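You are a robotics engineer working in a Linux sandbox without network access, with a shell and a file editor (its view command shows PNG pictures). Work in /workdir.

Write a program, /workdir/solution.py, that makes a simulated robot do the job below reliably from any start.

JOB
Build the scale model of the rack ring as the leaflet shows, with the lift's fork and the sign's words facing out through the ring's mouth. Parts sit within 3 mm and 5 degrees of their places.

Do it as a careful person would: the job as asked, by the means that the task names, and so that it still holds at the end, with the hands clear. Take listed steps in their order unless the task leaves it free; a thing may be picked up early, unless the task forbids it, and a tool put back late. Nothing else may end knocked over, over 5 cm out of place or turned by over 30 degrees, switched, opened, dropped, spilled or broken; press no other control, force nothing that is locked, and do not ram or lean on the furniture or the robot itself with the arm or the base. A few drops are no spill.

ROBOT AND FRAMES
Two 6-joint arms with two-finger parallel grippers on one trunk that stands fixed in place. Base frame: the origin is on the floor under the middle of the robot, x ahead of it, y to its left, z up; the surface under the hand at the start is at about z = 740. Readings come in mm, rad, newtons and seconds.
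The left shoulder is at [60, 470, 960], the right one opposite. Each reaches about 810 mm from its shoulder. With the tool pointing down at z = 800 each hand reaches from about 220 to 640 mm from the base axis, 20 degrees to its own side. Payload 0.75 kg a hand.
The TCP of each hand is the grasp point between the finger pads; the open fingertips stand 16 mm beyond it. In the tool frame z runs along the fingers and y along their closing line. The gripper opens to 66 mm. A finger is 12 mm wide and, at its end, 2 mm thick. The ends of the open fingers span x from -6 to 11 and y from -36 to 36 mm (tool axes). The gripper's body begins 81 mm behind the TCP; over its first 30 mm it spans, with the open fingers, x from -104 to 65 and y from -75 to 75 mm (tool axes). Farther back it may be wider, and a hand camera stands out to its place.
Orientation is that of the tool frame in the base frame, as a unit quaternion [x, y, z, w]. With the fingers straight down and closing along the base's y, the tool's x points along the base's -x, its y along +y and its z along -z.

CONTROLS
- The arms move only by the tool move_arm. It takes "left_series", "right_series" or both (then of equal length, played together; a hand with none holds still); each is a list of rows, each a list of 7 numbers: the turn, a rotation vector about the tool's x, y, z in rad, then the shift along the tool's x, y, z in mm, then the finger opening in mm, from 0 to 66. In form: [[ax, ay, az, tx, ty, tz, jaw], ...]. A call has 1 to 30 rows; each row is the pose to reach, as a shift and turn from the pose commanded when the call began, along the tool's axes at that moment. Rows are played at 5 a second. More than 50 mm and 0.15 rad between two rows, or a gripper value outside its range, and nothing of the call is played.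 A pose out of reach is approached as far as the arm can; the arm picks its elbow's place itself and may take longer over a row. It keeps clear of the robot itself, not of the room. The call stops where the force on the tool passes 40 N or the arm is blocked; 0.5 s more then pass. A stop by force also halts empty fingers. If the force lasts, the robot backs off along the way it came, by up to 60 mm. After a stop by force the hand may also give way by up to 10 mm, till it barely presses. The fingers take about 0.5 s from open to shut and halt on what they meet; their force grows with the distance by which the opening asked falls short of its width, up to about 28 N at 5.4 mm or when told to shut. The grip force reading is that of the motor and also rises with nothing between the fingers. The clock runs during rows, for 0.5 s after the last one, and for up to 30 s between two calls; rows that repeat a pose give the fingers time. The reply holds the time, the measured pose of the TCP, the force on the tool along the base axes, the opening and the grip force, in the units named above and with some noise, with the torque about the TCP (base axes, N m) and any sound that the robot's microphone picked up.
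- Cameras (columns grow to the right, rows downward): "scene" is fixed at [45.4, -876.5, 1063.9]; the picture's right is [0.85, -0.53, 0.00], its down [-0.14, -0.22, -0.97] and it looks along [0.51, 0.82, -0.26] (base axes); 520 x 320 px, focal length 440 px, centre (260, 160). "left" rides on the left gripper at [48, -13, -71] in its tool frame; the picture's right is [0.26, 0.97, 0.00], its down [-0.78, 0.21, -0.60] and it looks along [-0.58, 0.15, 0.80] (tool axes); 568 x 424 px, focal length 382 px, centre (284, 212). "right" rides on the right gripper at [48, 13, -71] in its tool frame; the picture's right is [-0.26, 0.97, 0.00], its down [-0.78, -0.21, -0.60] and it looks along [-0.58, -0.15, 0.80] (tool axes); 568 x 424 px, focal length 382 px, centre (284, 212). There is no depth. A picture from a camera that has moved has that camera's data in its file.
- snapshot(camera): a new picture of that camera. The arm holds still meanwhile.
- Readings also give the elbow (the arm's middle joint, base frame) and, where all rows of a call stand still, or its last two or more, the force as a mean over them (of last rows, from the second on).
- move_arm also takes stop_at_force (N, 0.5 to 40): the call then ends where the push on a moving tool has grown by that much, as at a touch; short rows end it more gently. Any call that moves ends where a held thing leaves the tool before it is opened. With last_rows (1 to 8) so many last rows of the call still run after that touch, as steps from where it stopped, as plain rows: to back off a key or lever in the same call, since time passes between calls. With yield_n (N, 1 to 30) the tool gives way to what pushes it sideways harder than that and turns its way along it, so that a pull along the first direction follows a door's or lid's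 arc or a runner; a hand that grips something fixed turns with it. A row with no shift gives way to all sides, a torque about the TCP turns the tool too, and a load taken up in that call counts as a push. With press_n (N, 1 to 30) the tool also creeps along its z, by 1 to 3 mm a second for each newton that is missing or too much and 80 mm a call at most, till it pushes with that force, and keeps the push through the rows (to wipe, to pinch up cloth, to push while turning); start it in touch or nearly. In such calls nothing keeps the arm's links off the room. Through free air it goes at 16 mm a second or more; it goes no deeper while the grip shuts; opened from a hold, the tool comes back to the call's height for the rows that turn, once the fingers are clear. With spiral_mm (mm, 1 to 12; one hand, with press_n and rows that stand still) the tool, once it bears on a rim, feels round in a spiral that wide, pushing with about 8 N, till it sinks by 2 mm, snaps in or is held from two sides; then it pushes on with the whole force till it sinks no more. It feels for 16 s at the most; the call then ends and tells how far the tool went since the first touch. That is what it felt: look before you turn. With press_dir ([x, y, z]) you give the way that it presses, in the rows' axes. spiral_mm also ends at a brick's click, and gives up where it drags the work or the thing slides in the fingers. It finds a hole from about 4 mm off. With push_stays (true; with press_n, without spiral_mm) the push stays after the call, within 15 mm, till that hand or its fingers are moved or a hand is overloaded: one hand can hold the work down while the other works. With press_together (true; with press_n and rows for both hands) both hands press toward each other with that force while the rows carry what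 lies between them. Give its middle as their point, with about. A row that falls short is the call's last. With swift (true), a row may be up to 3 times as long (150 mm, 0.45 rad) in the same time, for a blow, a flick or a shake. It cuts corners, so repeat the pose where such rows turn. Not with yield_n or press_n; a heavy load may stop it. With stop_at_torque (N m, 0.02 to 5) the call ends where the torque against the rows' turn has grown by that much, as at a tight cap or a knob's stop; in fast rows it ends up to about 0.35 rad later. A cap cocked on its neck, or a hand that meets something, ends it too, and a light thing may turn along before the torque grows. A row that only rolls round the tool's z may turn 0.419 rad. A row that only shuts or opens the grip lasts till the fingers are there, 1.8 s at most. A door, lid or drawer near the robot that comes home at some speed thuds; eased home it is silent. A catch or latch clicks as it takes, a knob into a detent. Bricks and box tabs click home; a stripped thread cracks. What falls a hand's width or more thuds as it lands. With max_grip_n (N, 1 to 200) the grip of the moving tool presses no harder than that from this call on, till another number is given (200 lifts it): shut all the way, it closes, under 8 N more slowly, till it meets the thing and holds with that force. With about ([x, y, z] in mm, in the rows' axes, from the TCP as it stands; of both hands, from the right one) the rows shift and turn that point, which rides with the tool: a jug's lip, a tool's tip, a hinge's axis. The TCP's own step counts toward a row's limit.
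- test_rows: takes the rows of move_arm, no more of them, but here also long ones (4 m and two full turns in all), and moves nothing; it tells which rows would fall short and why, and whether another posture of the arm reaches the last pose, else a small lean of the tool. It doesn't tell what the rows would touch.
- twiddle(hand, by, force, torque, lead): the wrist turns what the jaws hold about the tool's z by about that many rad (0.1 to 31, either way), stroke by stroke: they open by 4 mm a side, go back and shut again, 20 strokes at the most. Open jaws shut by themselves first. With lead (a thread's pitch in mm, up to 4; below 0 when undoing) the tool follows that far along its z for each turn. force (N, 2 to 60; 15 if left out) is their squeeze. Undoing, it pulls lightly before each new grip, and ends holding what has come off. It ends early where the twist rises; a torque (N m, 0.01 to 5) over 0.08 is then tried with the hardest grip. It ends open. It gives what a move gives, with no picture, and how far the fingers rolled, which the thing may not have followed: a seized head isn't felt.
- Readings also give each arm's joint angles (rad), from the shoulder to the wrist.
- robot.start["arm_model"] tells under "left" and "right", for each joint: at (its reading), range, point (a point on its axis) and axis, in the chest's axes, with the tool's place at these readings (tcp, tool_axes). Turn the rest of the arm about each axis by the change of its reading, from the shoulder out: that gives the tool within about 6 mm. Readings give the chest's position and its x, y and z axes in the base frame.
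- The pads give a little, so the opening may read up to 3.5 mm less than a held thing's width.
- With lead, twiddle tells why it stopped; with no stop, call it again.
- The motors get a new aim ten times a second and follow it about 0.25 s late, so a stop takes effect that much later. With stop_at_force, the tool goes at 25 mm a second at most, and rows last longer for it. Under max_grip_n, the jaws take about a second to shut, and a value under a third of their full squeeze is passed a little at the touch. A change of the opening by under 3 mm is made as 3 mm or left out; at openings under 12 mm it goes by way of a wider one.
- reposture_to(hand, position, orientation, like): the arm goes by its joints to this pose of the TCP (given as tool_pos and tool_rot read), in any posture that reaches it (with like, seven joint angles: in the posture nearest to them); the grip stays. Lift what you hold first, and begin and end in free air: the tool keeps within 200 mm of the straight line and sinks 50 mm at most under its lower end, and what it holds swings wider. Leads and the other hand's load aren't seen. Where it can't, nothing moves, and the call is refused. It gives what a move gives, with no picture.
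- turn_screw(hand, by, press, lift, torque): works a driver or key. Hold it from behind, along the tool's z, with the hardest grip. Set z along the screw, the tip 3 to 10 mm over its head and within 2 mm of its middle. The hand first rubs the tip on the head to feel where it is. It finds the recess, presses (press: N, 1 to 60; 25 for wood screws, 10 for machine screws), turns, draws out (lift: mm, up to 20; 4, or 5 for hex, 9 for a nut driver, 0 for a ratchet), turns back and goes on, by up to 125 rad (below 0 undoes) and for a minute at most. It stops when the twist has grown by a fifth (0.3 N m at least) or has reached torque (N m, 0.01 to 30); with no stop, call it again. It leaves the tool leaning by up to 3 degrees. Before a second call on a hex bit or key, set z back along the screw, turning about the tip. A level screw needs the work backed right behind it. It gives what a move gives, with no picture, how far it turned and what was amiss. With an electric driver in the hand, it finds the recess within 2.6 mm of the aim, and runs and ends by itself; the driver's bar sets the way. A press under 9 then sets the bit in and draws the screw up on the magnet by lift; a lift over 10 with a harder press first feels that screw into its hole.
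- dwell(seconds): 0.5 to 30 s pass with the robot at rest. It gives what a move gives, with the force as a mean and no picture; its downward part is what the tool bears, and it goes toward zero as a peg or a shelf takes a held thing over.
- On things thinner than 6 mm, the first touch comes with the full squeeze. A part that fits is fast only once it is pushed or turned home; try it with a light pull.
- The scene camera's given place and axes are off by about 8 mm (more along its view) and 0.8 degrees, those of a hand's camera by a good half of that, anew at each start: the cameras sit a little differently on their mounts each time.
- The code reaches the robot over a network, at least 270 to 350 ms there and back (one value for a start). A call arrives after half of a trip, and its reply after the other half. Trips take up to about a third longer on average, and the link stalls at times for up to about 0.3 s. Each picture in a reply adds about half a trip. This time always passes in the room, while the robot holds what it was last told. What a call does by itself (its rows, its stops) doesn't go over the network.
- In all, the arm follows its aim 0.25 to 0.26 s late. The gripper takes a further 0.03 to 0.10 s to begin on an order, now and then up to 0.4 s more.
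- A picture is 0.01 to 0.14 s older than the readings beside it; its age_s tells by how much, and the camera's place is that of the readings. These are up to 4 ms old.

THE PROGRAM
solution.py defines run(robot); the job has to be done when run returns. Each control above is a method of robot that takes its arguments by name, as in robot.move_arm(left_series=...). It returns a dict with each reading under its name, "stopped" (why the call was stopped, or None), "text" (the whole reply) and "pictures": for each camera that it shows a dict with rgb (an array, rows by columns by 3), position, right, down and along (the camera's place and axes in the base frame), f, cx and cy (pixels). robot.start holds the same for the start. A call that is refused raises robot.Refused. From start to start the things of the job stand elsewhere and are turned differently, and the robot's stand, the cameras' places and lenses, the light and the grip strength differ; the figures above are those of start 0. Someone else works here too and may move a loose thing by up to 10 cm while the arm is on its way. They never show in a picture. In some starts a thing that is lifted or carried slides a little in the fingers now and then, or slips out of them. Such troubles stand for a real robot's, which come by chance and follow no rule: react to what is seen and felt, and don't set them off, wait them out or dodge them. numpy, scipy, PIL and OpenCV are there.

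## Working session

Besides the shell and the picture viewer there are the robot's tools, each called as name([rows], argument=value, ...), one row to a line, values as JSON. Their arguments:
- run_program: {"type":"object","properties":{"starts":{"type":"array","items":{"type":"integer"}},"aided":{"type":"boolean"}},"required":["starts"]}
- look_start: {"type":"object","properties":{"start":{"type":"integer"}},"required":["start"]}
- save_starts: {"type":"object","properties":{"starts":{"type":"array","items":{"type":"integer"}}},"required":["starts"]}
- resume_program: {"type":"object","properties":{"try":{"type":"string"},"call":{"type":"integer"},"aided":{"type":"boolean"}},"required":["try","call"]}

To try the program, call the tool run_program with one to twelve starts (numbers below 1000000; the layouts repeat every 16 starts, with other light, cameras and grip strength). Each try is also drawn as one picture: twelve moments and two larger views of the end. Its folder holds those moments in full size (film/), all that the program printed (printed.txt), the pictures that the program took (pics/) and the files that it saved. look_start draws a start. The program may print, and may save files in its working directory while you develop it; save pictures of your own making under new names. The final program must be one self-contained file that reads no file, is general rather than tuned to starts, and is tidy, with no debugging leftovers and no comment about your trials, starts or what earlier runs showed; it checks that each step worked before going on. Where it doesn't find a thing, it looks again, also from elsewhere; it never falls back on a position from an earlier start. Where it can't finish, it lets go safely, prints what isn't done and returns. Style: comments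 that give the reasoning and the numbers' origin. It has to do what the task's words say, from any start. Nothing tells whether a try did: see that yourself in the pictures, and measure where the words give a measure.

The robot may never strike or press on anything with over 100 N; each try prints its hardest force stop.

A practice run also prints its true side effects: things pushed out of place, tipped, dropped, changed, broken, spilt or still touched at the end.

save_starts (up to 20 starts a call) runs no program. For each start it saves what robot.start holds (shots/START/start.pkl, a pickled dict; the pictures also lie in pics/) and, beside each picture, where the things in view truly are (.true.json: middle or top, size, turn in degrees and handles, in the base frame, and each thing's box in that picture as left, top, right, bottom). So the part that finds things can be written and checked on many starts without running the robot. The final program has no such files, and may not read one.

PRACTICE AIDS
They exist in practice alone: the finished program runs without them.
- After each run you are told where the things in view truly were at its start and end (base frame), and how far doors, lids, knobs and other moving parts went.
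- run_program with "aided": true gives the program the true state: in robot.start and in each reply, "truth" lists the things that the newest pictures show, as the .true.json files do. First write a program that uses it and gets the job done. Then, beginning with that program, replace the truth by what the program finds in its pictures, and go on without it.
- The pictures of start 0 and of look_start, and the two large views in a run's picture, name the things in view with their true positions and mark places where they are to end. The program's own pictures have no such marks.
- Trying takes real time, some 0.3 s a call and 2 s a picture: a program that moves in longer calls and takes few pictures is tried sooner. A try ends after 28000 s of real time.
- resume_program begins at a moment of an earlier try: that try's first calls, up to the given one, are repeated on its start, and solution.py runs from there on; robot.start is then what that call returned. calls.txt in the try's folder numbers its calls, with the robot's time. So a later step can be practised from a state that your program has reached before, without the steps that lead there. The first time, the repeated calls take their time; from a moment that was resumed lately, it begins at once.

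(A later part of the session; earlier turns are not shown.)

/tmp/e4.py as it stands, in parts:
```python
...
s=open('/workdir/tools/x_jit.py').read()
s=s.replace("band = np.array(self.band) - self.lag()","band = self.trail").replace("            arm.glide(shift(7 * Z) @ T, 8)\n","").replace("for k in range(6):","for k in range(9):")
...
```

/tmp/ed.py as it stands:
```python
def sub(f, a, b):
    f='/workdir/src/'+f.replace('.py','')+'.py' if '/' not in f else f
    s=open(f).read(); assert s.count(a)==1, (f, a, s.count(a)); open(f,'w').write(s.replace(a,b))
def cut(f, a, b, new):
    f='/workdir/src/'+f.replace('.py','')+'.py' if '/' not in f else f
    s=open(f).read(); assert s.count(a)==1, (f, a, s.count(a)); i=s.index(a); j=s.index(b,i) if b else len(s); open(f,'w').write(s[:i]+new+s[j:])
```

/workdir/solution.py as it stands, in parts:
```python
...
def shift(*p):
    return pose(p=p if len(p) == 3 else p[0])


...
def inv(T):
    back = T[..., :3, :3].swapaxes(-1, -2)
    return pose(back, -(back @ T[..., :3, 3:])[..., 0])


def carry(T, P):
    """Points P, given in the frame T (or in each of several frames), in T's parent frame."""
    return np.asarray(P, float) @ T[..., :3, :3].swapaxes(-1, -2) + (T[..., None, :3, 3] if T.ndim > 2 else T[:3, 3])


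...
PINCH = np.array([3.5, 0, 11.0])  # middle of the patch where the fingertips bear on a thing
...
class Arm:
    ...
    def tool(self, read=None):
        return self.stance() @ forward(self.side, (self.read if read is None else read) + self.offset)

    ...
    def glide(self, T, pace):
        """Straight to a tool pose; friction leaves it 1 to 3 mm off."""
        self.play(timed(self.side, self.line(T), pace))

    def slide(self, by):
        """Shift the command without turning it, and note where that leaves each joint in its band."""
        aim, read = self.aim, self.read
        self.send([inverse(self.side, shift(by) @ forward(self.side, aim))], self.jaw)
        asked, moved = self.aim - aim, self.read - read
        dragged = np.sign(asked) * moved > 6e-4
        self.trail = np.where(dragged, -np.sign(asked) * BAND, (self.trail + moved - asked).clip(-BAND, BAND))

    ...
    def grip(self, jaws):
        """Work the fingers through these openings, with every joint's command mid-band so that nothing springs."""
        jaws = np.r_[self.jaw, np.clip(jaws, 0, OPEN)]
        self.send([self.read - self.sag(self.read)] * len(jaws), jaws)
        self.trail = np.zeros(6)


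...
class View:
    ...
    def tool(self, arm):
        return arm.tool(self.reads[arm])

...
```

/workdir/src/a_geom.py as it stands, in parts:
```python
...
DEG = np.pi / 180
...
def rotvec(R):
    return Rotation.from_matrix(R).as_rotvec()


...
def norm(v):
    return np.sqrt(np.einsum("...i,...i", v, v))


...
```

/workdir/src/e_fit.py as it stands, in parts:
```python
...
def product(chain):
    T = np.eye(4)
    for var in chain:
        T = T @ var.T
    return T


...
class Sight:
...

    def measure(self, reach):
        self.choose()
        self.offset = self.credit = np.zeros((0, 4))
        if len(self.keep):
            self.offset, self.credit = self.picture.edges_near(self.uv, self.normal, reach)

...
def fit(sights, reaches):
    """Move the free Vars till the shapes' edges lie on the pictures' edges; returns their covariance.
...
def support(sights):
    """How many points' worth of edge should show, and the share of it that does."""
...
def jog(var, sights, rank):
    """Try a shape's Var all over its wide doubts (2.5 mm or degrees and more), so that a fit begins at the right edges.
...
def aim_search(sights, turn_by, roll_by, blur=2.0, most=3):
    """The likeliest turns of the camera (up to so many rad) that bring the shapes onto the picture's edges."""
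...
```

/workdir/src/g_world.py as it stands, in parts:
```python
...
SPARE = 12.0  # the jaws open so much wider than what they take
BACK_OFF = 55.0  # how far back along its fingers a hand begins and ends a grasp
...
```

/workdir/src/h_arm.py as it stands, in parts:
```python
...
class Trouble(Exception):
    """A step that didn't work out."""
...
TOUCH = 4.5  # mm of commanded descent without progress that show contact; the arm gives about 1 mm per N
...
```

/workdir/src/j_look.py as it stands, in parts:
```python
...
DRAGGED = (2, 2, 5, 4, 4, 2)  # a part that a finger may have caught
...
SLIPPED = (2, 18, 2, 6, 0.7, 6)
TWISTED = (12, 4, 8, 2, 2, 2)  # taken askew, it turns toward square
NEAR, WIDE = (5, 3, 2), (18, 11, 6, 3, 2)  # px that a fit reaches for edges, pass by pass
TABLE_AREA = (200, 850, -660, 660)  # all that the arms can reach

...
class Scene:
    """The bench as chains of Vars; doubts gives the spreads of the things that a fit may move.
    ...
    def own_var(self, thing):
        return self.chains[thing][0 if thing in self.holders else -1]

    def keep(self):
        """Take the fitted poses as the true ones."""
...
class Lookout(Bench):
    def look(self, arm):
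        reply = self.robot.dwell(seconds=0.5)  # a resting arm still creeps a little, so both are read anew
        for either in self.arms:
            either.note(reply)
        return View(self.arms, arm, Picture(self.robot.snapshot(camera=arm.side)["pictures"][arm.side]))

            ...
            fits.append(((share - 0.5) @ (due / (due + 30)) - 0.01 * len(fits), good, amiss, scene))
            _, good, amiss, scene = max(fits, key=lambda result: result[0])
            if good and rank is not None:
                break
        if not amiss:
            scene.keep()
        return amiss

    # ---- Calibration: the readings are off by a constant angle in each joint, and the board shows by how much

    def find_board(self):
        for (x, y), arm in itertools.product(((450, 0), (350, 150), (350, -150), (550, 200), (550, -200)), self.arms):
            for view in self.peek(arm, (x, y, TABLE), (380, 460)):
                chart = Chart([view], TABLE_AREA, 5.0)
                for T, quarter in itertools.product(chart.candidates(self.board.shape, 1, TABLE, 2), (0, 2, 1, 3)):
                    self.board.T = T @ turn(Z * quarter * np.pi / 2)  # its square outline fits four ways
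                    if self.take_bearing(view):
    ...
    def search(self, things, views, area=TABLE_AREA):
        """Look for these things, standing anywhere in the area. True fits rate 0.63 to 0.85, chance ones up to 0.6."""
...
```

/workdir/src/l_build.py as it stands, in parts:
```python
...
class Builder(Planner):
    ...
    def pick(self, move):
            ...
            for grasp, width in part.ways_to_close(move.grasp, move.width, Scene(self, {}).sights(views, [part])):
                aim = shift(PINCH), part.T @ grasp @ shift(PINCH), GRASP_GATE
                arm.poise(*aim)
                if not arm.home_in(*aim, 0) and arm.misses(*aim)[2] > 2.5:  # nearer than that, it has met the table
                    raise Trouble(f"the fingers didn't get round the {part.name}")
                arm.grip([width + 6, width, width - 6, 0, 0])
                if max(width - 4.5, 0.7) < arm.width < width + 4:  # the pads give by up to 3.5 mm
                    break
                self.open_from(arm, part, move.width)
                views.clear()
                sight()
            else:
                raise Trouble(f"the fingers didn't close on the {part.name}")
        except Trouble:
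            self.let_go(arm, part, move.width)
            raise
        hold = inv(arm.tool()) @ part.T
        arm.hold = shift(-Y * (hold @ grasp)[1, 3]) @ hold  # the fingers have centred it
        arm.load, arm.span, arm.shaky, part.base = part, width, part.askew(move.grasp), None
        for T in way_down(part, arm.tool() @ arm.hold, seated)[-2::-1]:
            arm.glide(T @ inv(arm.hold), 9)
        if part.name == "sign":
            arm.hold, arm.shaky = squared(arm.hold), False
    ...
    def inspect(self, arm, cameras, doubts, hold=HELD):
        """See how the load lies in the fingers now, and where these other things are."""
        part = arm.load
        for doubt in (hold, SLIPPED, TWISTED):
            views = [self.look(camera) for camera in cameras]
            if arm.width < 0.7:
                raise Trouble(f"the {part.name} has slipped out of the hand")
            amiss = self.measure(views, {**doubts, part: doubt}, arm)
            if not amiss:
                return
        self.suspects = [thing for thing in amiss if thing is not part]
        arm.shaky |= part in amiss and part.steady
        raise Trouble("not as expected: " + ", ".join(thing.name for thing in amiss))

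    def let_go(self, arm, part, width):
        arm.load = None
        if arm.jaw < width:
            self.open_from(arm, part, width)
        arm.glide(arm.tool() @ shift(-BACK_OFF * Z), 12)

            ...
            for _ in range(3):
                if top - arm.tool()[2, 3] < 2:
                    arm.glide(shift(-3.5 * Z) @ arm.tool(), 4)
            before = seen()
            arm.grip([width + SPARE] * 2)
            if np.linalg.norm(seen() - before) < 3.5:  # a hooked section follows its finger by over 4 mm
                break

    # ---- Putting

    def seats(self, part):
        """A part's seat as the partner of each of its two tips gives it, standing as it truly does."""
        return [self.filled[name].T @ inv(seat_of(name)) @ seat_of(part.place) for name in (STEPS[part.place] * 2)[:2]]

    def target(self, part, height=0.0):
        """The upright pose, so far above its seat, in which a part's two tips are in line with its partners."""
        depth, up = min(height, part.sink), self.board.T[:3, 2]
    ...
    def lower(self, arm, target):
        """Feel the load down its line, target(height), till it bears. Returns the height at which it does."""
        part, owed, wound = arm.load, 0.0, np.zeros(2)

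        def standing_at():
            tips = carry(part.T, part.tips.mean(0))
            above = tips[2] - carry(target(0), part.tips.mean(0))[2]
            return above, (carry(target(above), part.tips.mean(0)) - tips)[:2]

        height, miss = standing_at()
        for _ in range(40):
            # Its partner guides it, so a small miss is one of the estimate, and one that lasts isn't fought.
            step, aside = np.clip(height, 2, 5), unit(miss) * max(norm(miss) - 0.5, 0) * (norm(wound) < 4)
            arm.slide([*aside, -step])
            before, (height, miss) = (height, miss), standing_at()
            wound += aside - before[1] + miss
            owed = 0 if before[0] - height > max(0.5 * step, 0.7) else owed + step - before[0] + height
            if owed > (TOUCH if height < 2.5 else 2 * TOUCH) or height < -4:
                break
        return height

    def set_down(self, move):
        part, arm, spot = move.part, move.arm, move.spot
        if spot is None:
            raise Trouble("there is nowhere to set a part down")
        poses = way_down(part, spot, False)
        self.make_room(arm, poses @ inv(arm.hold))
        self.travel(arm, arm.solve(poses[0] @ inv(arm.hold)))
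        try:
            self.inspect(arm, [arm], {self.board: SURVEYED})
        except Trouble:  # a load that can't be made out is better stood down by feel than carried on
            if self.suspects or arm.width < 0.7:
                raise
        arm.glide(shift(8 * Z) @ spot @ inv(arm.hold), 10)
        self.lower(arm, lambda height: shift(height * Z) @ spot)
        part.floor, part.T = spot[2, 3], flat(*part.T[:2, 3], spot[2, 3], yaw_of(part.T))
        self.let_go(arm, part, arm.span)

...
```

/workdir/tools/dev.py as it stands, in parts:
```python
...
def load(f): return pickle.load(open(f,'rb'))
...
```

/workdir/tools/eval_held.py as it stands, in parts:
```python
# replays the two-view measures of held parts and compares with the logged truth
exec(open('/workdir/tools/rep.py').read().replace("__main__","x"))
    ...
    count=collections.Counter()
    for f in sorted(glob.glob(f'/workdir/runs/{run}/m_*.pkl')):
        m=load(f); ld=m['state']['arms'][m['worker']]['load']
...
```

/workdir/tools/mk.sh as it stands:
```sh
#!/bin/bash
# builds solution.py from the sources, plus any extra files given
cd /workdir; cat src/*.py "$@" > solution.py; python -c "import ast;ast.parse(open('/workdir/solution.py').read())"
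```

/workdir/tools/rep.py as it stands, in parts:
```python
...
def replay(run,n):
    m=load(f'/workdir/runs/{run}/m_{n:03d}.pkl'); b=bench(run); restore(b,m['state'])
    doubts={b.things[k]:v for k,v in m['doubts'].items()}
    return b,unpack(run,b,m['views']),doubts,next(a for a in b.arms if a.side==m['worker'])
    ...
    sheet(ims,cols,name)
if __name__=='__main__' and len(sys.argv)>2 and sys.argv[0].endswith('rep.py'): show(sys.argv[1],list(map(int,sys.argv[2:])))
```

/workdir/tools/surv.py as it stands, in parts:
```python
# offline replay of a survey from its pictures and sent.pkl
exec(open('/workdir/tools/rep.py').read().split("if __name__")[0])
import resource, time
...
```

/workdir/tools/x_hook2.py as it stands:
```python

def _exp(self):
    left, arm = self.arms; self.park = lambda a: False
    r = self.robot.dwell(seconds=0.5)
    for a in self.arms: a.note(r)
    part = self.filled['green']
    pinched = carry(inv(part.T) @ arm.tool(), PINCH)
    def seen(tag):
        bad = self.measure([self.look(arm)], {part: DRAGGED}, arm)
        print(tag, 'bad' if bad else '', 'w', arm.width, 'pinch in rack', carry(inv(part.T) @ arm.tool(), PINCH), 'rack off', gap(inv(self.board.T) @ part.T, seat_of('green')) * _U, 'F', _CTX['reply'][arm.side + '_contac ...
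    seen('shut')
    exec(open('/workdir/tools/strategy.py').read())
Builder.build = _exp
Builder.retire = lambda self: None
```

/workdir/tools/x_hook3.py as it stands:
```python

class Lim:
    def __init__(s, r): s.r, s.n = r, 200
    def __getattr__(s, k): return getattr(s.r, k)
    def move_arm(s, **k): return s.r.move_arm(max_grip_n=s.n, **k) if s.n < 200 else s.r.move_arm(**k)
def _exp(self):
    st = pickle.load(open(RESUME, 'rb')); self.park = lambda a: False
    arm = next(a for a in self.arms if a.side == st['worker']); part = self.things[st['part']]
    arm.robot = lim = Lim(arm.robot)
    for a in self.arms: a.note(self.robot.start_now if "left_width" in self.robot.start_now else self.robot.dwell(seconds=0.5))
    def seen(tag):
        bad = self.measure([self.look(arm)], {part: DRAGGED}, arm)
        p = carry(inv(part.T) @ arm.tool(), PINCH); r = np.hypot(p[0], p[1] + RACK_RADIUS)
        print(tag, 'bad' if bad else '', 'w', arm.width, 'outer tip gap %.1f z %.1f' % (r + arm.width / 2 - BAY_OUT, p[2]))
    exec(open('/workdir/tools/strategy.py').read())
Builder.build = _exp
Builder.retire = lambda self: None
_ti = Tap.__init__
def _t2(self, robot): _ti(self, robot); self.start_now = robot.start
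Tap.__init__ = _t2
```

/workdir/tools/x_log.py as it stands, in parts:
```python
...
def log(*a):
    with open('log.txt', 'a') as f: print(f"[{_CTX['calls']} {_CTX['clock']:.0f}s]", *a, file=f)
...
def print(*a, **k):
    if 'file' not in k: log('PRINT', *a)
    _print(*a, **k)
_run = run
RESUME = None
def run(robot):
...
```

View /workdir/view/a.png

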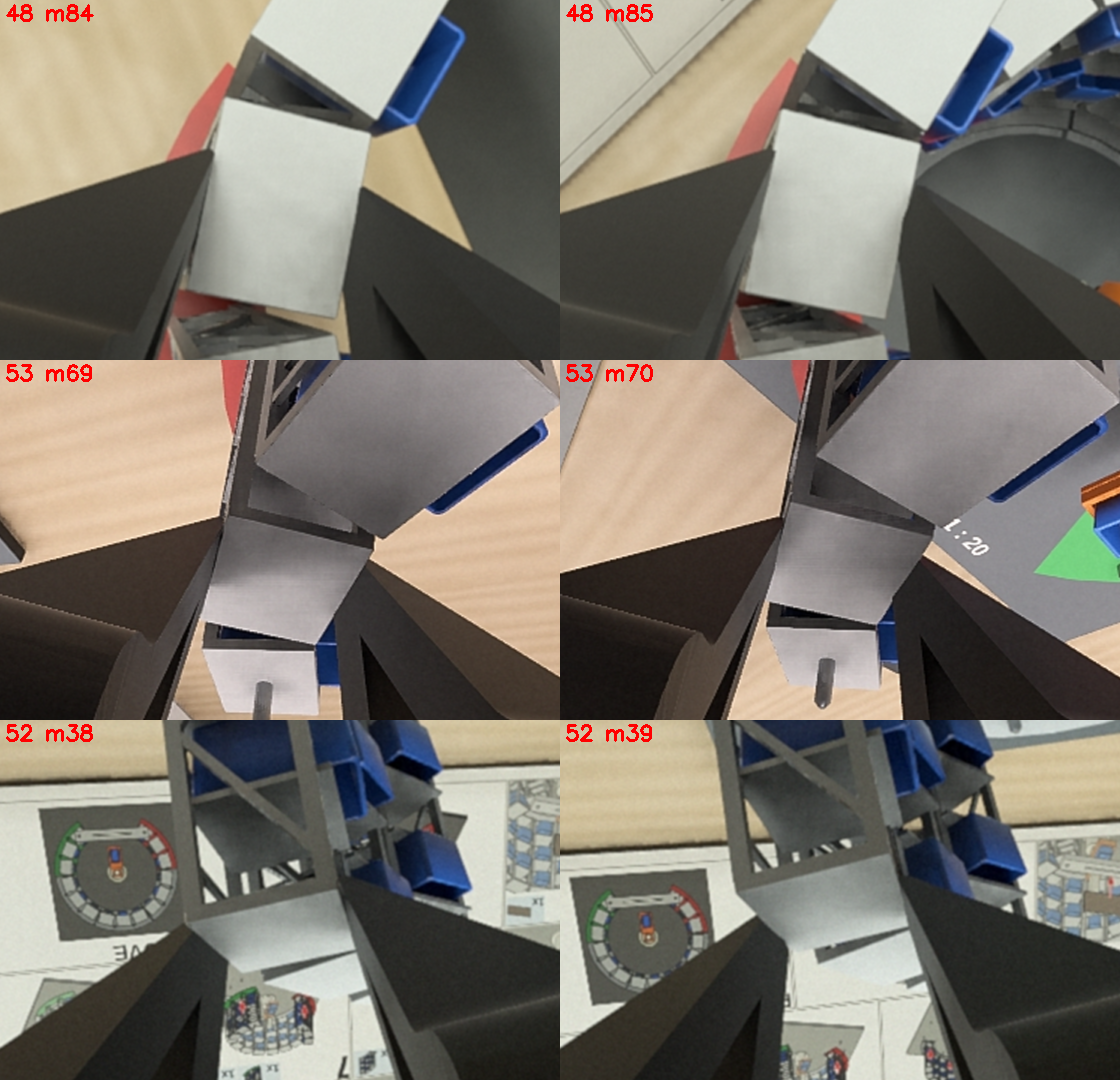

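```bash
cd /workdir; cat > tools/strategy.py <<'E'
arm.grip([33.2] * 3); seen('slack')
for k in range(7):
    arm.slide([0, 0, 2.0]); seen('rise')
arm.grip([43.4] * 3); seen('open')
E
sed -i "s/, 'F', _CTX.*$/)/" tools/x_hook2.py
tools/mk.sh tools/x_log.py tools/x_hook2.py; sed -i "s#^RESUME = None#RESUME = '/workdir/runs/043_start49/cp_787.pkl'#" solution.py
```

```text
(no output)
```

resume_program(try="043_start49", call=787)

```text
start 49: the program ran to its end; ended at 1338 s after 30 calls; force stops 0; side effects: ring section4 is still touched; picture: runs/053_start49/film.png
truly, at the start (base frame, mm): model board middle [483.0, -40.0, 750.0], turned -90.0 degrees; red footed rack section middle [459.0, 390.0, 800.0], turned 104.0 degrees; rack section middle [381.0, 197.0, 794.0], turned 159.0 degrees; rack section middle [523.0, 181.0, 794.0], turned -86.0 degrees; rack section middle [668.0, 302.0, 794.0], turned 103.0 degrees; green footed rack section middle [662.0, -394.0, 800.0], turned 167.0 degrees; model pedestal middle [476.0, -268.0, 753.0], turned 25.0 degrees; model lift mast middle [557.0, -280.0, 788.0], turned -90.0 degrees; model lift fork middle [381.0, -249.0, 749.0], turned 141.0 degrees; model bin middle [670.0, -149.0, 748.0], turned 164.0 degrees; model tie beam middle [400.0, -421.0, 744.0], turned -34.0 degrees; model sign middle [619.0, -280.0, 760.0], turned -90.0 degrees
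truly, at the end (base frame, mm): model board middle [483.0, -40.0, 750.0], turned -90.0 degrees; red footed rack section middle [433.0, 47.0, 812.0], turned 30.0 degrees; rack section middle [583.0, -41.0, 806.0], turned -90.0 degrees; rack section middle [533.0, -127.0, 806.0], turned -150.0 degrees; rack section middle [532.0, 47.0, 806.0], turned -30.0 degrees; green footed rack section middle [431.0, -128.0, 817.0], turned 150.0 degrees; model pedestal middle [483.0, -40.0, 765.0], turned 90.0 degrees; model lift mast middle [481.0, -40.0, 807.0], turned -90.0 degrees; model lift fork middle [459.0, -40.0, 809.0], turned -90.0 degrees; model bin middle [445.0, -39.0, 809.0], turned -90.0 degrees; model tie beam middle [400.0, -421.0, 744.0], turned -34.0 degrees; model sign middle [619.0, -280.0, 760.0], turned -90.0 degrees
shut  w 29.2 pinch in rack [ 0.44  0.61 95.75] rack off [ 1.15  1.38 -0.15 -5.47  4.37  1.05]
slack  w 33.2 pinch in rack [ 0.22 -0.98 95.7 ] rack off [ 0.74  0.64 -0.03 -4.05  3.01  1.2 ]
rise  w 33.2 pinch in rack [ 0.35 -0.99 95.9 ] rack off [ 0.8   0.55 -0.05 -3.6   2.94  1.25]
rise  w 33.2 pinch in rack [ 0.38 -1.09 96.9 ] rack off [-0.57 -0.79 -0.03 -0.25 -0.02  0.57]
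rise  w 33.2 pinch in rack [ 0.41 -1.04 97.5 ] rack off [-0.52 -0.77  0.   -0.33  0.15  0.57]
rise  w 33.2 pinch in rack [ 0.46 -0.97 97.9 ] rack off [-0.36 -0.8  -0.03  0.48 -0.12  0.98]
rise  w 33.2 pinch in rack [ 0.45 -0.9  97.86] rack off [-0.34 -0.65 -0.08  0.49 -0.43  2.09]
rise  w 33.2 pinch in rack [ 0.45 -0.9  97.69] rack off [-0.05 -0.61 -0.03  0.72 -0.04  3.07]
rise  w 33.2 pinch in rack [ 0.45 -0.88 97.63] rack off [-0.03 -0.54 -0.04  0.64 -0.13  4.31]
open  w 43.2 pinch in rack [ 0.36 -5.36 97.34] rack off [ 0.27 -0.29  0.37  2.79 -1.6   5.02]
The model is built.
```

```bash
cd /workdir; cat > tools/strategy.py <<'E'
arm.jaw = 0; arm.load = None; lim.n = 12
for by in ([0, 0, -2], [0, 0, -2], [-0.63, -0.96, -2]): arm.slide(by); print(arm.width, _CTX['reply']['right_finger_force'], arm.tool()[:3, 3])
lim.n = 200
arm.grip([34.2] * 3); seen('slack')
arm.grip([43.4] * 3); seen('open')
E
tools/mk.sh tools/x_log.py tools/x_hook3.py; sed -i "s#^RESUME = None#RESUME = '/workdir/runs/043_start49/cp_784.pkl'#" solution.py; awk '/^\[43[5-9] |^\[4[45][0-9] /' runs/043_start48/log.txt | cut -c1-170
```

```text
[435 745s]   grip [37.4 31.4 25.4  0.   0. ] width 29.3 force 21.8 moved [-0.07  0.08  0.04 -0.45 -0.34 -0.24]
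[436 747s]   glide miss [-0.03  0.4  -0.07 -1.09 -0.02 -2.44]
[438 749s] m50  plain ra 143/0.82 [-0.31  0.17 -0.21 -0.45  0.08  0.36]
[438 749s] SET DOWN plain rack section 2 [400.  60. 752.]
[439 757s]   travel left to [397.87  57.54 902.81] miss [-0.11 -0.09  0.13 -1.91 -1.29 -0.13] width 29.0
[441 759s] m51  board 131/0.87 [-0.09  0.09  0.05  0.16 -0.69 -0.03] | plain ra 136/0.74 [-0.85 -2.12  0.3   3.89 -1.19 -0.55]
[442 761s]   glide miss [-0.13 -0.25  0.16  0.48 -0.02  1.25]
[443 762s]    slide [-0.47  0.1  -5.  ] -> [ 1.27 -1.69 -3.41] F [0.5, 0.4, 0.6] z 757.8
[444 763s]    slide [-2.33  2.16 -5.  ] -> [-1.1   0.7  -4.32] F [4.1, -5.2, 6.5] z 753.5
[445 764s]    slide [-0.  0. -2.] -> [ 0.32 -0.39 -0.17] F [3.6, -4.8, 8.0] z 753.3
[446 765s]    slide [-0.  0. -2.] -> [ 0.82 -0.37 -0.41] F [4.1, -4.3, 8.0] z 752.9
[447 766s]    slide [-0.  0. -2.] -> [ 0.21 -0.24 -0.08] F [1.6, -3.0, 8.0] z 752.9
[447 766s]   lowered to 1.2556889571204692
[448 768s]   grip [34. 34. 34.] width 34.2 force 0.2 moved [ 0.2  -0.01 -0.06 -0.18  0.67 -0.39]
[449 769s]   glide miss [-0.17 -0.09 -0.16 -0.44  0.22  0.52]
[451 770s] m52  plain ra 151/0.82 [-0.14  0.01 -0.5  -0.4   0.9   0.59]
[452 773s]   grip [43.4 43.4] width 43.2 force 0.0 moved [-0.01 -0.12 -0.01  0.38 -0.04 -0.05]
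[454 774s] m53  plain ra 168/0.82 [-0.05 -0.03 -0.4   3.79 -2.21  0.19]
[455 776s]   grip [34. 34. 34.] width 34.2 force 0.0 moved [ 0.22  0.03 -0.09 -0.15  0.72 -0.12]
[456 777s]   glide miss [ 0.02  0.1  -0.12 -1.23  1.24 -1.12]
[458 779s] m54  plain ra 156/0.81 [-0.03  0.09  1.3  -6.03  2.85 -0.22]
[459 781s]   grip [43.4 43.4] width 43.2 force 0.1 moved [ 0.18  0.03 -0.08 -0.33  0.69 -0.19]
```

resume_program(try="043_start49", call=784)

```text
start 49: the program ran to its end; ended at 1312 s after 9 calls; force stops 0; side effects: none; picture: runs/054_start49/film.png
truly, at the start (base frame, mm): model board middle [483.0, -40.0, 750.0], turned -90.0 degrees; red footed rack section middle [459.0, 390.0, 800.0], turned 104.0 degrees; rack section middle [381.0, 197.0, 794.0], turned 159.0 degrees; rack section middle [523.0, 181.0, 794.0], turned -86.0 degrees; rack section middle [668.0, 302.0, 794.0], turned 103.0 degrees; green footed rack section middle [662.0, -394.0, 800.0], turned 167.0 degrees; model pedestal middle [476.0, -268.0, 753.0], turned 25.0 degrees; model lift mast middle [557.0, -280.0, 788.0], turned -90.0 degrees; model lift fork middle [381.0, -249.0, 749.0], turned 141.0 degrees; model bin middle [670.0, -149.0, 748.0], turned 164.0 degrees; model tie beam middle [400.0, -421.0, 744.0], turned -34.0 degrees; model sign middle [619.0, -280.0, 760.0], turned -90.0 degrees
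truly, at the end (base frame, mm): model board middle [483.0, -40.0, 750.0], turned -90.0 degrees; red footed rack section middle [433.0, 47.0, 812.0], turned 30.0 degrees; rack section middle [583.0, -41.0, 806.0], turned -90.0 degrees; rack section middle [533.0, -127.0, 806.0], turned -150.0 degrees; rack section middle [532.0, 47.0, 806.0], turned -30.0 degrees; green footed rack section middle [433.0, -127.0, 812.0], turned 150.0 degrees; model pedestal middle [483.0, -40.0, 765.0], turned 90.0 degrees; model lift mast middle [481.0, -40.0, 807.0], turned -90.0 degrees; model lift fork middle [459.0, -40.0, 809.0], turned -90.0 degrees; model bin middle [445.0, -39.0, 809.0], turned -90.0 degrees; model tie beam middle [400.0, -421.0, 744.0], turned -34.0 degrees; model sign middle [619.0, -280.0, 760.0], turned -90.0 degrees
30.0 11.3 [ 427.77 -129.7   858.28]
29.6 11.7 [ 427.91 -129.12  858.06]
29.6 11.0 [ 428.77 -127.07  857.93]
slack  w 34.4 outer tip gap -1.6 z 96.0
open  w 43.6 outer tip gap -1.2 z 97.1
The model is built.
```

```bash
cd /workdir; cat > /tmp/t84.py <<'E'
import re,glob,numpy as np,collections
R=collections.defaultdict(list)
for run in sorted(glob.glob('runs/04[23]_*')):
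    S=[]
    for l in open(run+'/log.txt'):
        if 'INSERT' in l: name=l.split('INSERT ')[1][:4]
        if 'SET DOWN' in l: name='set '+l.split('SET DOWN ')[1][:4]
        m=re.search(r'slide \[([^\]]*)\] -> \[([^\]]*)\] F .* z ([\d.]+)',l)
        if m: S.append([np.array(m.group(k).split(),float) for k in (1,2,3)])
        elif 'lowered to' in l:
            h=float(l.split()[-1]); d=np.array([s[1] for s in S[-3:]]); z=[s[2][0] for s in S]
            k=0
            while k<len(z)-1 and z[k]-z[-1]>0.7: k+=1
            dr=np.linalg.norm(sum(s[1] for s in S[k+1:])[:2]) if k+1<len(S) else 0
            R[name.replace('red-','plai').replace('gree','plai')].append((h,dr)); S=[]
        elif 'creep' in l or 'glide' in l or 'poised' in l: S=[]
for k,v in R.items():
    v=np.array(v); print(k,len(v),'height',np.percentile(v[:,0],[0,10,50,90,100]).round(1),'drift',np.percentile(v[:,1],[10,50,90,100]).round(1))
E
python /tmp/t84.py
```

```text
pede 15 height [-0.4 -0.3  0.1  1.2  2.4] drift [0.4 0.8 1.  1.1]
mast 17 height [-0.4 -0.3  0.1  5.1 12.1] drift [0.4 1.  1.7 1.8]
set plai 24 height [-0.5 -0.3  0.1  0.6  1.3] drift [0.7 1.3 2.2 3.4]
set fork 8 height [0.  0.1 0.5 0.9 1. ] drift [0.4 1.4 2.4 4.3]
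fork 15 height [-0.4 -0.2  0.2  0.6  1.3] drift [0.4 0.9 1.6 3. ]
set bin  8 height [-2.5 -2.2 -1.  -0.8 -0.7] drift [0.5 1.1 3.6 4.2]
plai 78 height [-0.9 -0.3  0.4  2.3  3.7] drift [0.1 0.7 1.3 3. ]
tie  15 height [-0.6 -0.5 -0.1  0.9  2.2] drift [0.2 1.1 1.3 1.6]
sign 16 height [-0.8 -0.6 -0.1  1.1  3.3] drift [0.2 0.7 1.4 2.9]
set sign 1 height [-5.9 -5.9 -5.9 -5.9 -5.9] drift [0. 0. 0. 0.]
```

```bash
cd /workdir; cat > tools/strategy.py <<'E'
grasp = inv(part.T) @ arm.tool()
arm.grip([28.4, 34.4, 43.4, 43.4]); seen('open')
for k in range(3):
    arm.glide(shift(carry(part.T @ grasp, PINCH) - carry(arm.tool(), PINCH)) @ arm.tool(), 4); seen('centred')
E
tools/mk.sh tools/x_log.py tools/x_hook2.py; sed -i "s#^RESUME = None#RESUME = '/workdir/runs/043_start49/cp_787.pkl'#" solution.py; grep -B22 "PRINT greenn -20 lean 60\|PRINT plain2 -20 lean 52" runs/052_start49/log.txt | grep -v "creep\|poised\|slide" | cut -c1-150; grep -A22 "^\[80[0-9] .*  0.   0. \]" runs/052_start49/log.txt | head -0
```

```text
[273 1088s]   glide miss [-0.28  0.04  0.3  -0.25  0.31 -1.43]
[275 1089s] m46  green-fo 131/0.83 [-0.03 -0.04  0.31  0.24 -0.17 -0.13]
[276 1092s]   glide miss [ 0.27  0.16  0.03 -0.49 -0.13 -0.59]
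[278 1093s] m47  green-fo 132/0.83 164/0.85 [ 0.09  0.07 -0.29 -0.25  0.1  -0.03]
[279 1096s]   glide miss [-0.16  0.12  0.06  0.3  -0.23  0.49]
[280 1097s]   glide miss [ 0.    0.02 -0.07 -0.14  0.11 -0.55]
[285 1104s]   grip [37.4 31.4 25.4  0.   0. ] width 22.0 force 27.0 moved [ 0.03 -0.    0.01  0.05  0.1  -0.  ]
[286 1106s]   grip [25. 28. 32. 32.] width 32.0 force 0.1 moved [ 0.05 -0.05 -0.03  0.05  0.06  0.09]
[288 1107s] m48  green-fo 145/0.84 [-0.11  0.18  1.12 -1.36  0.21  0.09]
[289 1110s]   grip [24. 24. 24.] width 24.0 force 0.1 moved [ 0.01 -0.04 -0.01  0.25  0.13  0.15]
[290 1111s]   grip [27. 27. 27.] width 26.8 force 0.0 moved [ 0.07 -0.06 -0.03  0.07  0.05  0.08]
[291 1112s]   glide miss [ 0.19 -0.18 -0.19 -0.04 -0.17  0.46]
[293 1114s] m49  green-fo 136/0.85 [-0.04 -0.13 -1.28  1.13  1.44  0.09]
[294 1116s]   grip [43.4 43.4] width 43.6 force 0.1 moved [ 0.08 -0.11 -0.08  0.33  0.07  0.1 ]
[296 1118s] m50  green-fo 164/0.85 [ 0.1  -0.1  -0.01  0.37  0.17 -0.05]
[297 1120s]   glide miss [-0.17  0.04  0.19  0.17  0.18 -0.86]
[297 1120s] PRINT greenn -20 lean 60 | dz -7 w 24.4 gap 3.4 z 84.0 | dz 0 w 22.0 gap -0.4 z 90.8 HOOKED
--
[809 1855s]   grip [37.4 31.4 25.4  0.   0. ] width 21.6 force 27.3 moved [-0.11 -0.08 -0.18  0.08 -0.36  0.32]
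[810 1857s]   grip [24.6 27.6 31.6 31.6] width 31.6 force 0.1 moved [-0.24 -0.3  -0.48 -0.39 -1.31  1.13]
[812 1858s] m128  plain ra 116/0.85 [-0.03  1.05  3.11 -3.17  1.49  0.88]
[813 1861s]   grip [23.6 23.6 23.6] width 23.6 force 0.0 moved [-0.26 -0.12 -0.03  0.31 -0.6   0.8 ]
[814 1863s]   grip [26.6 26.6 26.6] width 26.8 force 0.1 moved [-0.25 -0.12 -0.06  0.13 -0.58  0.74]
[815 1864s]   glide miss [-0.08  0.11  0.11  0.04 -0.1  -0.22]
[817 1865s] m129  plain ra 117/0.83 [ 0.02 -1.03 -1.54  2.42  0.66 -1.  ]
[818 1868s]   grip [43.4 43.4] width 43.6 force 0.1 moved [-0.25 -0.11 -0.01  0.22 -0.41  0.68]
[820 1869s] m130  plain ra 118/0.85 [-0.02  0.03 -0.11 -0.09 -0.16 -0.01]
[821 1872s]   glide miss [-0.37 -0.32  0.17  0.96 -0.34  1.33]
[821 1872s] PRINT plain2 -20 lean 52 | dz -7 w 24.4 gap 3.2 z 86.0 | dz 0 w 21.6 gap -0.0 z 91.2 HOOKED
```

resume_program(try="043_start49", call=787)

```text
start 49: the program ran to its end; ended at 1321 s after 15 calls; force stops 0; side effects: none; picture: runs/055_start49/film.png
truly, at the start (base frame, mm): model board middle [483.0, -40.0, 750.0], turned -90.0 degrees; red footed rack section middle [459.0, 390.0, 800.0], turned 104.0 degrees; rack section middle [381.0, 197.0, 794.0], turned 159.0 degrees; rack section middle [523.0, 181.0, 794.0], turned -86.0 degrees; rack section middle [668.0, 302.0, 794.0], turned 103.0 degrees; green footed rack section middle [662.0, -394.0, 800.0], turned 167.0 degrees; model pedestal middle [476.0, -268.0, 753.0], turned 25.0 degrees; model lift mast middle [557.0, -280.0, 788.0], turned -90.0 degrees; model lift fork middle [381.0, -249.0, 749.0], turned 141.0 degrees; model bin middle [670.0, -149.0, 748.0], turned 164.0 degrees; model tie beam middle [400.0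, -421.0, 744.0], turned -34.0 degrees; model sign middle [619.0, -280.0, 760.0], turned -90.0 degrees
truly, at the end (base frame, mm): model board middle [483.0, -40.0, 750.0], turned -90.0 degrees; red footed rack section middle [433.0, 47.0, 812.0], turned 30.0 degrees; rack section middle [583.0, -41.0, 806.0], turned -90.0 degrees; rack section middle [533.0, -127.0, 806.0], turned -150.0 degrees; rack section middle [532.0, 47.0, 806.0], turned -30.0 degrees; green footed rack section middle [433.0, -127.0, 812.0], turned 150.0 degrees; model pedestal middle [483.0, -40.0, 765.0], turned 90.0 degrees; model lift mast middle [481.0, -40.0, 807.0], turned -90.0 degrees; model lift fork middle [459.0, -40.0, 809.0], turned -90.0 degrees; model bin middle [445.0, -39.0, 809.0], turned -90.0 degrees; model tie beam middle [400.0, -421.0, 744.0], turned -34.0 degrees; model sign middle [619.0, -280.0, 760.0], turned -90.0 degrees
shut  w 29.2 pinch in rack [ 0.34 -0.01 95.91] rack off [-1.02 -1.47 -0.09 -0.23  0.34  0.87]
open  w 43.6 pinch in rack [ 0.57 -4.13 96.94] rack off [-0.96 -1.64 -0.15  2.98 -1.88  0.34]
centred  w 43.6 pinch in rack [ 0.68 -1.1  95.34] rack off [-1.16 -1.66 -0.15  2.95 -2.02  0.34]
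centred  w 43.6 pinch in rack [ 0.45 -0.76 95.57] rack off [-1.16 -1.66 -0.16  2.9  -2.1   0.35]
centred  w 43.6 pinch in rack [ 0.25 -0.52 95.8 ] rack off [-1.14 -1.68 -0.16  3.03 -1.93  0.35]
The model is built.
```

```bash
cd /workdir; export OMP_NUM_THREADS=1 OPENBLAS_NUM_THREADS=1; python - <<'E'
exec(open('/tmp/ed.py').read())
cut('l_build','    def let_go(self','    # ---- Putting','''    def let_go(self, arm, part, grasp, width):
        arm.load = None
        if arm.jaw < width:
            self.open_from(arm, part, grasp, width)
        arm.glide(arm.tool() @ shift(-BACK_OFF * Z), 12)

    def open_from(self, arm, part, grasp, width):
        """A section may rock aside as the fingers open. They are centred on it again, or a tip would catch under its rail."""
        arm.grip([max(width - 3, 3), width + 3, width + SPARE, width + SPARE])
        for _ in range(3 * isinstance(part, Section)):
            if self.measure([self.look(arm)], {part: DRAGGED}, arm) or abs(carry(inv(arm.tool()) @ part.T @ grasp, PINCH)[1]) < 2:
                break
            arm.glide(part.T @ grasp, 4)

''')
sub('l_build','self.open_from(arm, part, move.width)','self.open_from(arm, part, move.grasp, move.width)')
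sub('l_build','self.let_go(arm, part, move.width)','self.let_go(arm, part, move.grasp, move.width)')
s=open('src/l_build.py').read().replace('self.let_go(arm, part, arm.span)','self.let_go(arm, part, inv(arm.hold), arm.span)'); open('src/l_build.py','w').write(s)
sub('l_build','            if owed > (TOUCH if height < 2.5 else 2 * TOUCH) or height < -4:\n','            if owed > np.clip(3 * height, 1.5, 2 * TOUCH) or height < -4:  # pressing on what is home only makes the hand wander\n')
E
cat /tmp/ed.py; grep -E "\] m(6[3-9]|7[0-9]) |lowered|home_in|PRINT" runs/043_start52/log.txt | awk '/m63 /{f=1} /m80 /{f=0} f' | cut -c1-200 | head -50
```

```text
def sub(f, a, b):
    f='/workdir/src/'+f.replace('.py','')+'.py' if '/' not in f else f
    s=open(f).read(); assert s.count(a)==1, (f, a, s.count(a)); open(f,'w').write(s.replace(a,b))
def cut(f, a, b, new):
    f='/workdir/src/'+f.replace('.py','')+'.py' if '/' not in f else f
    s=open(f).read(); assert s.count(a)==1, (f, a, s.count(a)); i=s.index(a); j=s.index(b,i) if b else len(s); open(f,'w').write(s[:i]+new+s[j:])
[512 887s] m63  plain ra 164/0.83 [-0.09  0.03  0.1  -0.25  0.37  0.23]
[515 893s] m64  board 122/0.85 [ 0.07 -0.04 -0.12 -0.03 -0.05  0.72] | plain ra 164/0.84 [ 0.04 -0.14 -0.04  0.12  0.16  0.08]
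[522 907s] m65  board 193/0.78 115/0.84 [-0.08 -0.18 -0.02  0.07  0.02  0.08] | plain ra 152/0.65 164/0.85 [-0.05 -0.16  0.04  0.29 -0.09  0.05]
[528 915s] m66  board 149/0.83 120/0.85 [-0.03  0.14  0.02 -0.    0.08 -0.25] | plain ra 134/0.77 164/0.76 [ 0.3   0.06  0.03 -0.09  0.52 -0.13]
[535 923s] m67  board 149/0.83 120/0.85 [ 0.02 -0.01 -0.    0.03 -0.23 -0.02] | plain ra 134/0.73 163/0.72 [-0.03 -0.01 -0.02  0.02 -0.03 -0.03]
[544 934s]   home_in depth 2.5 False creeps 9 off [-0.09 -0.84 -0.59 -0.49 -0.16  1.43]
[551 941s] m68  board 147/0.85 119/0.78 [-0.36 -0.19 -0.04 -0.21  0.16  0.01] | plain ra 131/0.62 164/0.69 [ 0.43  0.11  0.39 -0.15  0.5  -0.74]
[565 958s]   home_in depth 2.5 False creeps 14 off [ 0.92  0.04  0.04  0.46 -0.78  1.03]
[572 965s] m69  board 150/0.82 128/0.78 [ 0.12 -0.09  0.03  0.31 -0.08 -0.04] | plain ra 134/0.53 166/0.68 [ 0.45 -0.19  0.01  0.33  0.79 -0.24]
[580 975s]   home_in depth 2.5 False creeps 8 off [ 0.5  -0.56 -0.56  0.15 -0.29  0.97]
[587 982s] m70  board 147/0.82 129/0.80 [-0.13 -0.02  0.02  0.03  0.06  0.09] | plain ra 131/0.53 166/0.69 [ 0.22  0.29  0.08 -0.54  0.43  0.12]
[600 998s]   home_in depth 2.5 False creeps 13 off [-0.09 -0.59 -0.26  1.64  0.22  2.36]
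[607 1005s] m71  board 149/0.82 131/0.77 [ 0.06  0.01 -0.04 -0.21  0.15 -0.15] | plain ra 134/0.53 168/0.69 [ 0.17 -0.19 -0.01  0.33  0.31 -0.01]
[617 1017s]   home_in depth 2.5 False creeps 10 off [-0.33 -1.71  0.54  1.03 -0.4   1.65]
[624 1024s] m72  board 145/0.83 143/0.76 [-0.01 -0.01  0.04  0.09 -0.05 -0.03] | plain ra 133/0.54 169/0.69 [ 0.05 -0.14  0.04  0.24  0.08 -0.03]
[640 1043s]   home_in depth 2.5 False creeps 16 off [-0.23 -1.89 -0.33  0.13 -0.04  1.65]
[647 1050s] m73  board 144/0.77 139/0.77 [-0.13 -0.02 -0.01  0.25  0.1  -0.03] | plain ra 133/0.52 171/0.67 [ 0.43  0.32  0.1  -0.58  0.8   0.04]
[657 1063s]   home_in depth 2.5 False creeps 10 off [-0.17 -0.58  0.05  2.09 -0.3   1.61]
[664 1070s] m74  board 149/0.83 131/0.78 [ 0.13  0.08 -0.01 -0.37 -0.16  0.23] | plain ra 129/0.52 170/0.67 [-0.    0.55 -0.02 -1.02 -0.01 -0.03]
[680 1089s]   home_in depth 2.5 False creeps 16 off [-0.16 -0.29 -0.29  0.77  0.23  0.98]
[687 1096s] m75  board 146/0.79 136/0.74 [-0.03 -0.05  0.02  0.4  -0.05 -0.09] | plain ra 136/0.59 174/0.66 [ 0.55 -0.29  0.01  0.52  1.03  0.03]
[699 1110s]   home_in depth 2.5 False creeps 12 off [ 0.71 -0.59 -0.34  0.3  -0.38  1.19]
[700 1113s] PRINT Trouble: the plain rack section 2 wouldn't go in.
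[703 1116s] m76  board 120/0.85 [ 0.44  0.29 -0.   -0.39 -0.    0.28] | plain ra 171/0.68 [-0.71  0.09  0.04 -0.22 -1.28  0.1 ]
[710 1126s] m77  board 208/0.84 126/0.84 [ 0.04 -0.06 -0.04 -0.01 -0.01 -0.22] | plain ra 159/0.77 185/0.84 [ 3.68 -0.89 -0.02  1.66  6.83  0.05]
[716 1137s] m78  board 164/0.80 152/0.84 [-0.13  0.   -0.02  0.08  0.12  0.02] | plain ra 106/0.62 187/0.74 [ 0.14  0.07 -0.03 -0.13  0.18 -0.14]
[723 1146s] m79  board 163/0.79 159/0.84 [-0.01  0.01  0.05  0.21 -0.07  0.14] | plain ra 109/0.61 187/0.74 [-0.04 -0.06  0.03  0.12 -0.06  0.05]
[732 1157s]   home_in depth 2.5 True creeps 9 off [ 0.31 -0.32 -0.03  0.   -0.31 -2.26]
[738 1164s]   lowered to 0.08509069133981484
[765 1204s]   home_in depth 0 True creeps 5 off [ 0.17 -0.62 -0.29  0.05  0.15 -1.21]
[798 1258s]   home_in depth 2.5 True creeps 6 off [-0.7  -0.18 -0.01 -0.43  0.17 -2.85]
[804 1264s]   lowered to -0.47904926122851066
[830 1301s]   home_in depth 0 True creeps 4 off [ 0.16 -0.63  0.14 -0.1  -0.5   0.26]
[864 1361s]   home_in depth 2.5 True creeps 5 off [-0.    0.11 -0.27  0.35  0.22 -2.46]
[868 1366s]   lowered to 0.1785299827996596
[892 1400s]   home_in depth 0 True creeps 3 off [-0.7   0.36 -0.26  0.41  0.26  0.34]
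[928 1458s]   home_in depth 2.5 True creeps 9 off [ 0.91  1.33  0.13 -0.28  0.44 -2.63]
[934 1465s]   lowered to -0.001853714950811991
[963 1511s]   home_in depth 0 True creeps 5 off [-0.73 -0.    0.93 -0.31 -0.24  0.03]
[1001 1568s]   home_in depth 2.5 True creeps 11 off [-0.17 -0.75  0.49  0.16  0.22 -2.76]
[1005 1573s]   lowered to -0.16352273653922111
[1032 1622s] PRINT The model is built.
```

```bash
cd /workdir; export OMP_NUM_THREADS=1 OPENBLAS_NUM_THREADS=1; python - <<'E'
exec(open('/tmp/ed.py').read())
cut('j_look','    def measure(self','    # ---- Calibration','''    def fitted(self, views, doubts, worker, rank, reaches):
        """A scene and its sights, fitted from the likeliest guess (rank None) or from a pose that a scan ranks high."""
        scene = Scene(self, doubts, worker)
        sights = scene.sights(views, doubts)
        for thing in doubts:
            if thing is not worker.load:
                jog(scene.own_var(thing), [s for s in sights if s.thing is thing and s.view.arm is worker], rank)
        for view in (view for view in views if view.arm is not worker):
            for camera in aim_search([s for s in sights if s.view is view], 0.02, 0.006, most=1):
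                scene.tool(view, view.arm).T = camera @ inv(view.arm.mount)
        if worker.load in doubts and rank is not None:  # what stands still settles the cameras, which then tell the hold
            fit([s for s in sights if s.thing is not worker.load], reaches)
            jog(scene.own_var(worker.load), [s for s in sights if s.thing is worker.load], rank)
        fit(sights, reaches)
        return scene, sights

    def measure(self, views, doubts, worker):
        """Refine the poses of these things. Returns those that the pictures speak against; then nothing is changed.

        Ever bolder fits are tried till one is good, at last with a load that has slipped. The bolder, the better it has to be."""
        fits, slips = [], [{worker.load: hold} for hold in (SLIPPED, TWISTED) if worker.load in doubts]
        for (bold, slip), (late, (rank, reaches)) in itertools.product(enumerate([{}, *slips]), enumerate(ATTEMPTS)):
            scene, sights = self.fitted(views, doubts | slip, worker, rank, reaches)
            due, share = np.reshape([support([s]) for s in sights], (-1, 2)).T
            own = {thing: due * [s.thing is thing for s in sights] for thing in doubts}
            shares = {thing: w @ share / (w.sum() + 1e-9) for thing, w in own.items() if w.sum() > 12 or len(doubts) == 1}
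            # A true fit finds 65 to 90 % of the edges that are due.
            poor = [thing for thing in shares if shares[thing] < 0.68 or any(share[own[thing] > 30] < 0.55)]
            amiss = [thing for thing in shares if shares[thing] < 0.5]
            fits.append(((share - 0.5) @ (due / (due + 30)) - 0.01 * late - 0.1 * bool(bold), poor, amiss, scene))
            _, poor, amiss, scene = max(fits, key=lambda result: result[0])
            if late and not poor or late == len(ATTEMPTS) - 1 and worker.load not in poor:
                break
        if not amiss:
            scene.keep()
        return amiss

''')
sub('j_look','TABLE_AREA = (200','ATTEMPTS = [(None, NEAR), *itertools.product(range(3), (NEAR, WIDE))]\nTABLE_AREA = (200')
cut('l_build','        for doubt in (hold, SLIPPED','    def let_go','''        views = [self.look(camera) for camera in cameras]
        if arm.width < 0.7:
            raise Trouble(f"the {part.name} has slipped out of the hand")
        amiss = self.measure(views, {**doubts, part: hold}, arm)
        if amiss:
            self.suspects = [thing for thing in amiss if thing is not part]
            arm.shaky |= part in amiss and part.steady
            raise Trouble("not as expected: " + ", ".join(thing.name for thing in amiss))

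''')
E
cat > /tmp/t85.py <<'E'
# replay measures with a load: compare with the next stored state
exec(open('/workdir/tools/rep.py').read().split("if __name__")[0])
import time
for run in sys.argv[1:]:
    fs=sorted(glob.glob(f'/workdir/runs/{run}/m_*.pkl')); tt=0; cnt=0; many=0
    for f,g in zip(fs,fs[1:]):
        n=int(f[-7:-4]); m=load(f); nx=load(g)['state']['arms'][m['worker']]; a=m['state']['arms'][m['worker']]
        if not a['load'] or a['load'] not in m['doubts'] or nx['load']!=a['load']: continue
        b,views,doubts,w=replay(run,n); calls=[]; F=b.fitted
        def spy(*a):
            r=Lookout.fitted(b,*a); calls.append(r[0]); return r
        b.fitted=spy; K=Scene.keep; kept=[]
        Scene.keep=lambda s:(kept.append(calls.index(s)),K(s))
        t0=time.time(); amiss=b.measure(views,doubts,w); tt+=time.time()-t0; Scene.keep=K; cnt+=1; many+=len(calls)>7
        D=shift(-PINCH)@w.hold@inv(shift(-PINCH)@nx['hold']); r=rotvec(D[:3,:3])/DEG
        if amiss or (kept[0]>6) :
            ss=Scene(b,doubts,w).sights(views,[w.load]); 
            print(run[-2:],n,w.load.name[:6],[t.name for t in amiss],'kept',kept,'of',len(calls),r.round(1),D[:3,3].round(1),['%d/%.2f'%support([s]) for s in calls[kept[0] if kept else 0].sights(views,[w.load])],flush=True)
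    print(run,cnt,'measures',many,'escalated','%.0f s'%tt,flush=True)
E
(python /tmp/t85.py 043_start52 043_start48 043_start49 043_start50 > /tmp/o1.txt 2>&1 &); python /tmp/t85.py 043_start51 043_start53 043_start54 043_start55 > /tmp/o2.txt 2>&1; sleep 20; cat /tmp/o1.txt /tmp/o2.txt
```

```text
043_start52 57 measures 3 escalated 44 s
48 95 green- [] kept [17] of 18 [-3.2 -0.2  0.6] [-0.4  0.3  0.5] ['198/0.78']
043_start48 48 measures 3 escalated 45 s
043_start49 52 measures 1 escalated 22 s
043_start51 46 measures 3 escalated 41 s
043_start53 45 measures 1 escalated 27 s
043_start54 45 measures 0 escalated 17 s
043_start55 52 measures 2 escalated 46 s
```

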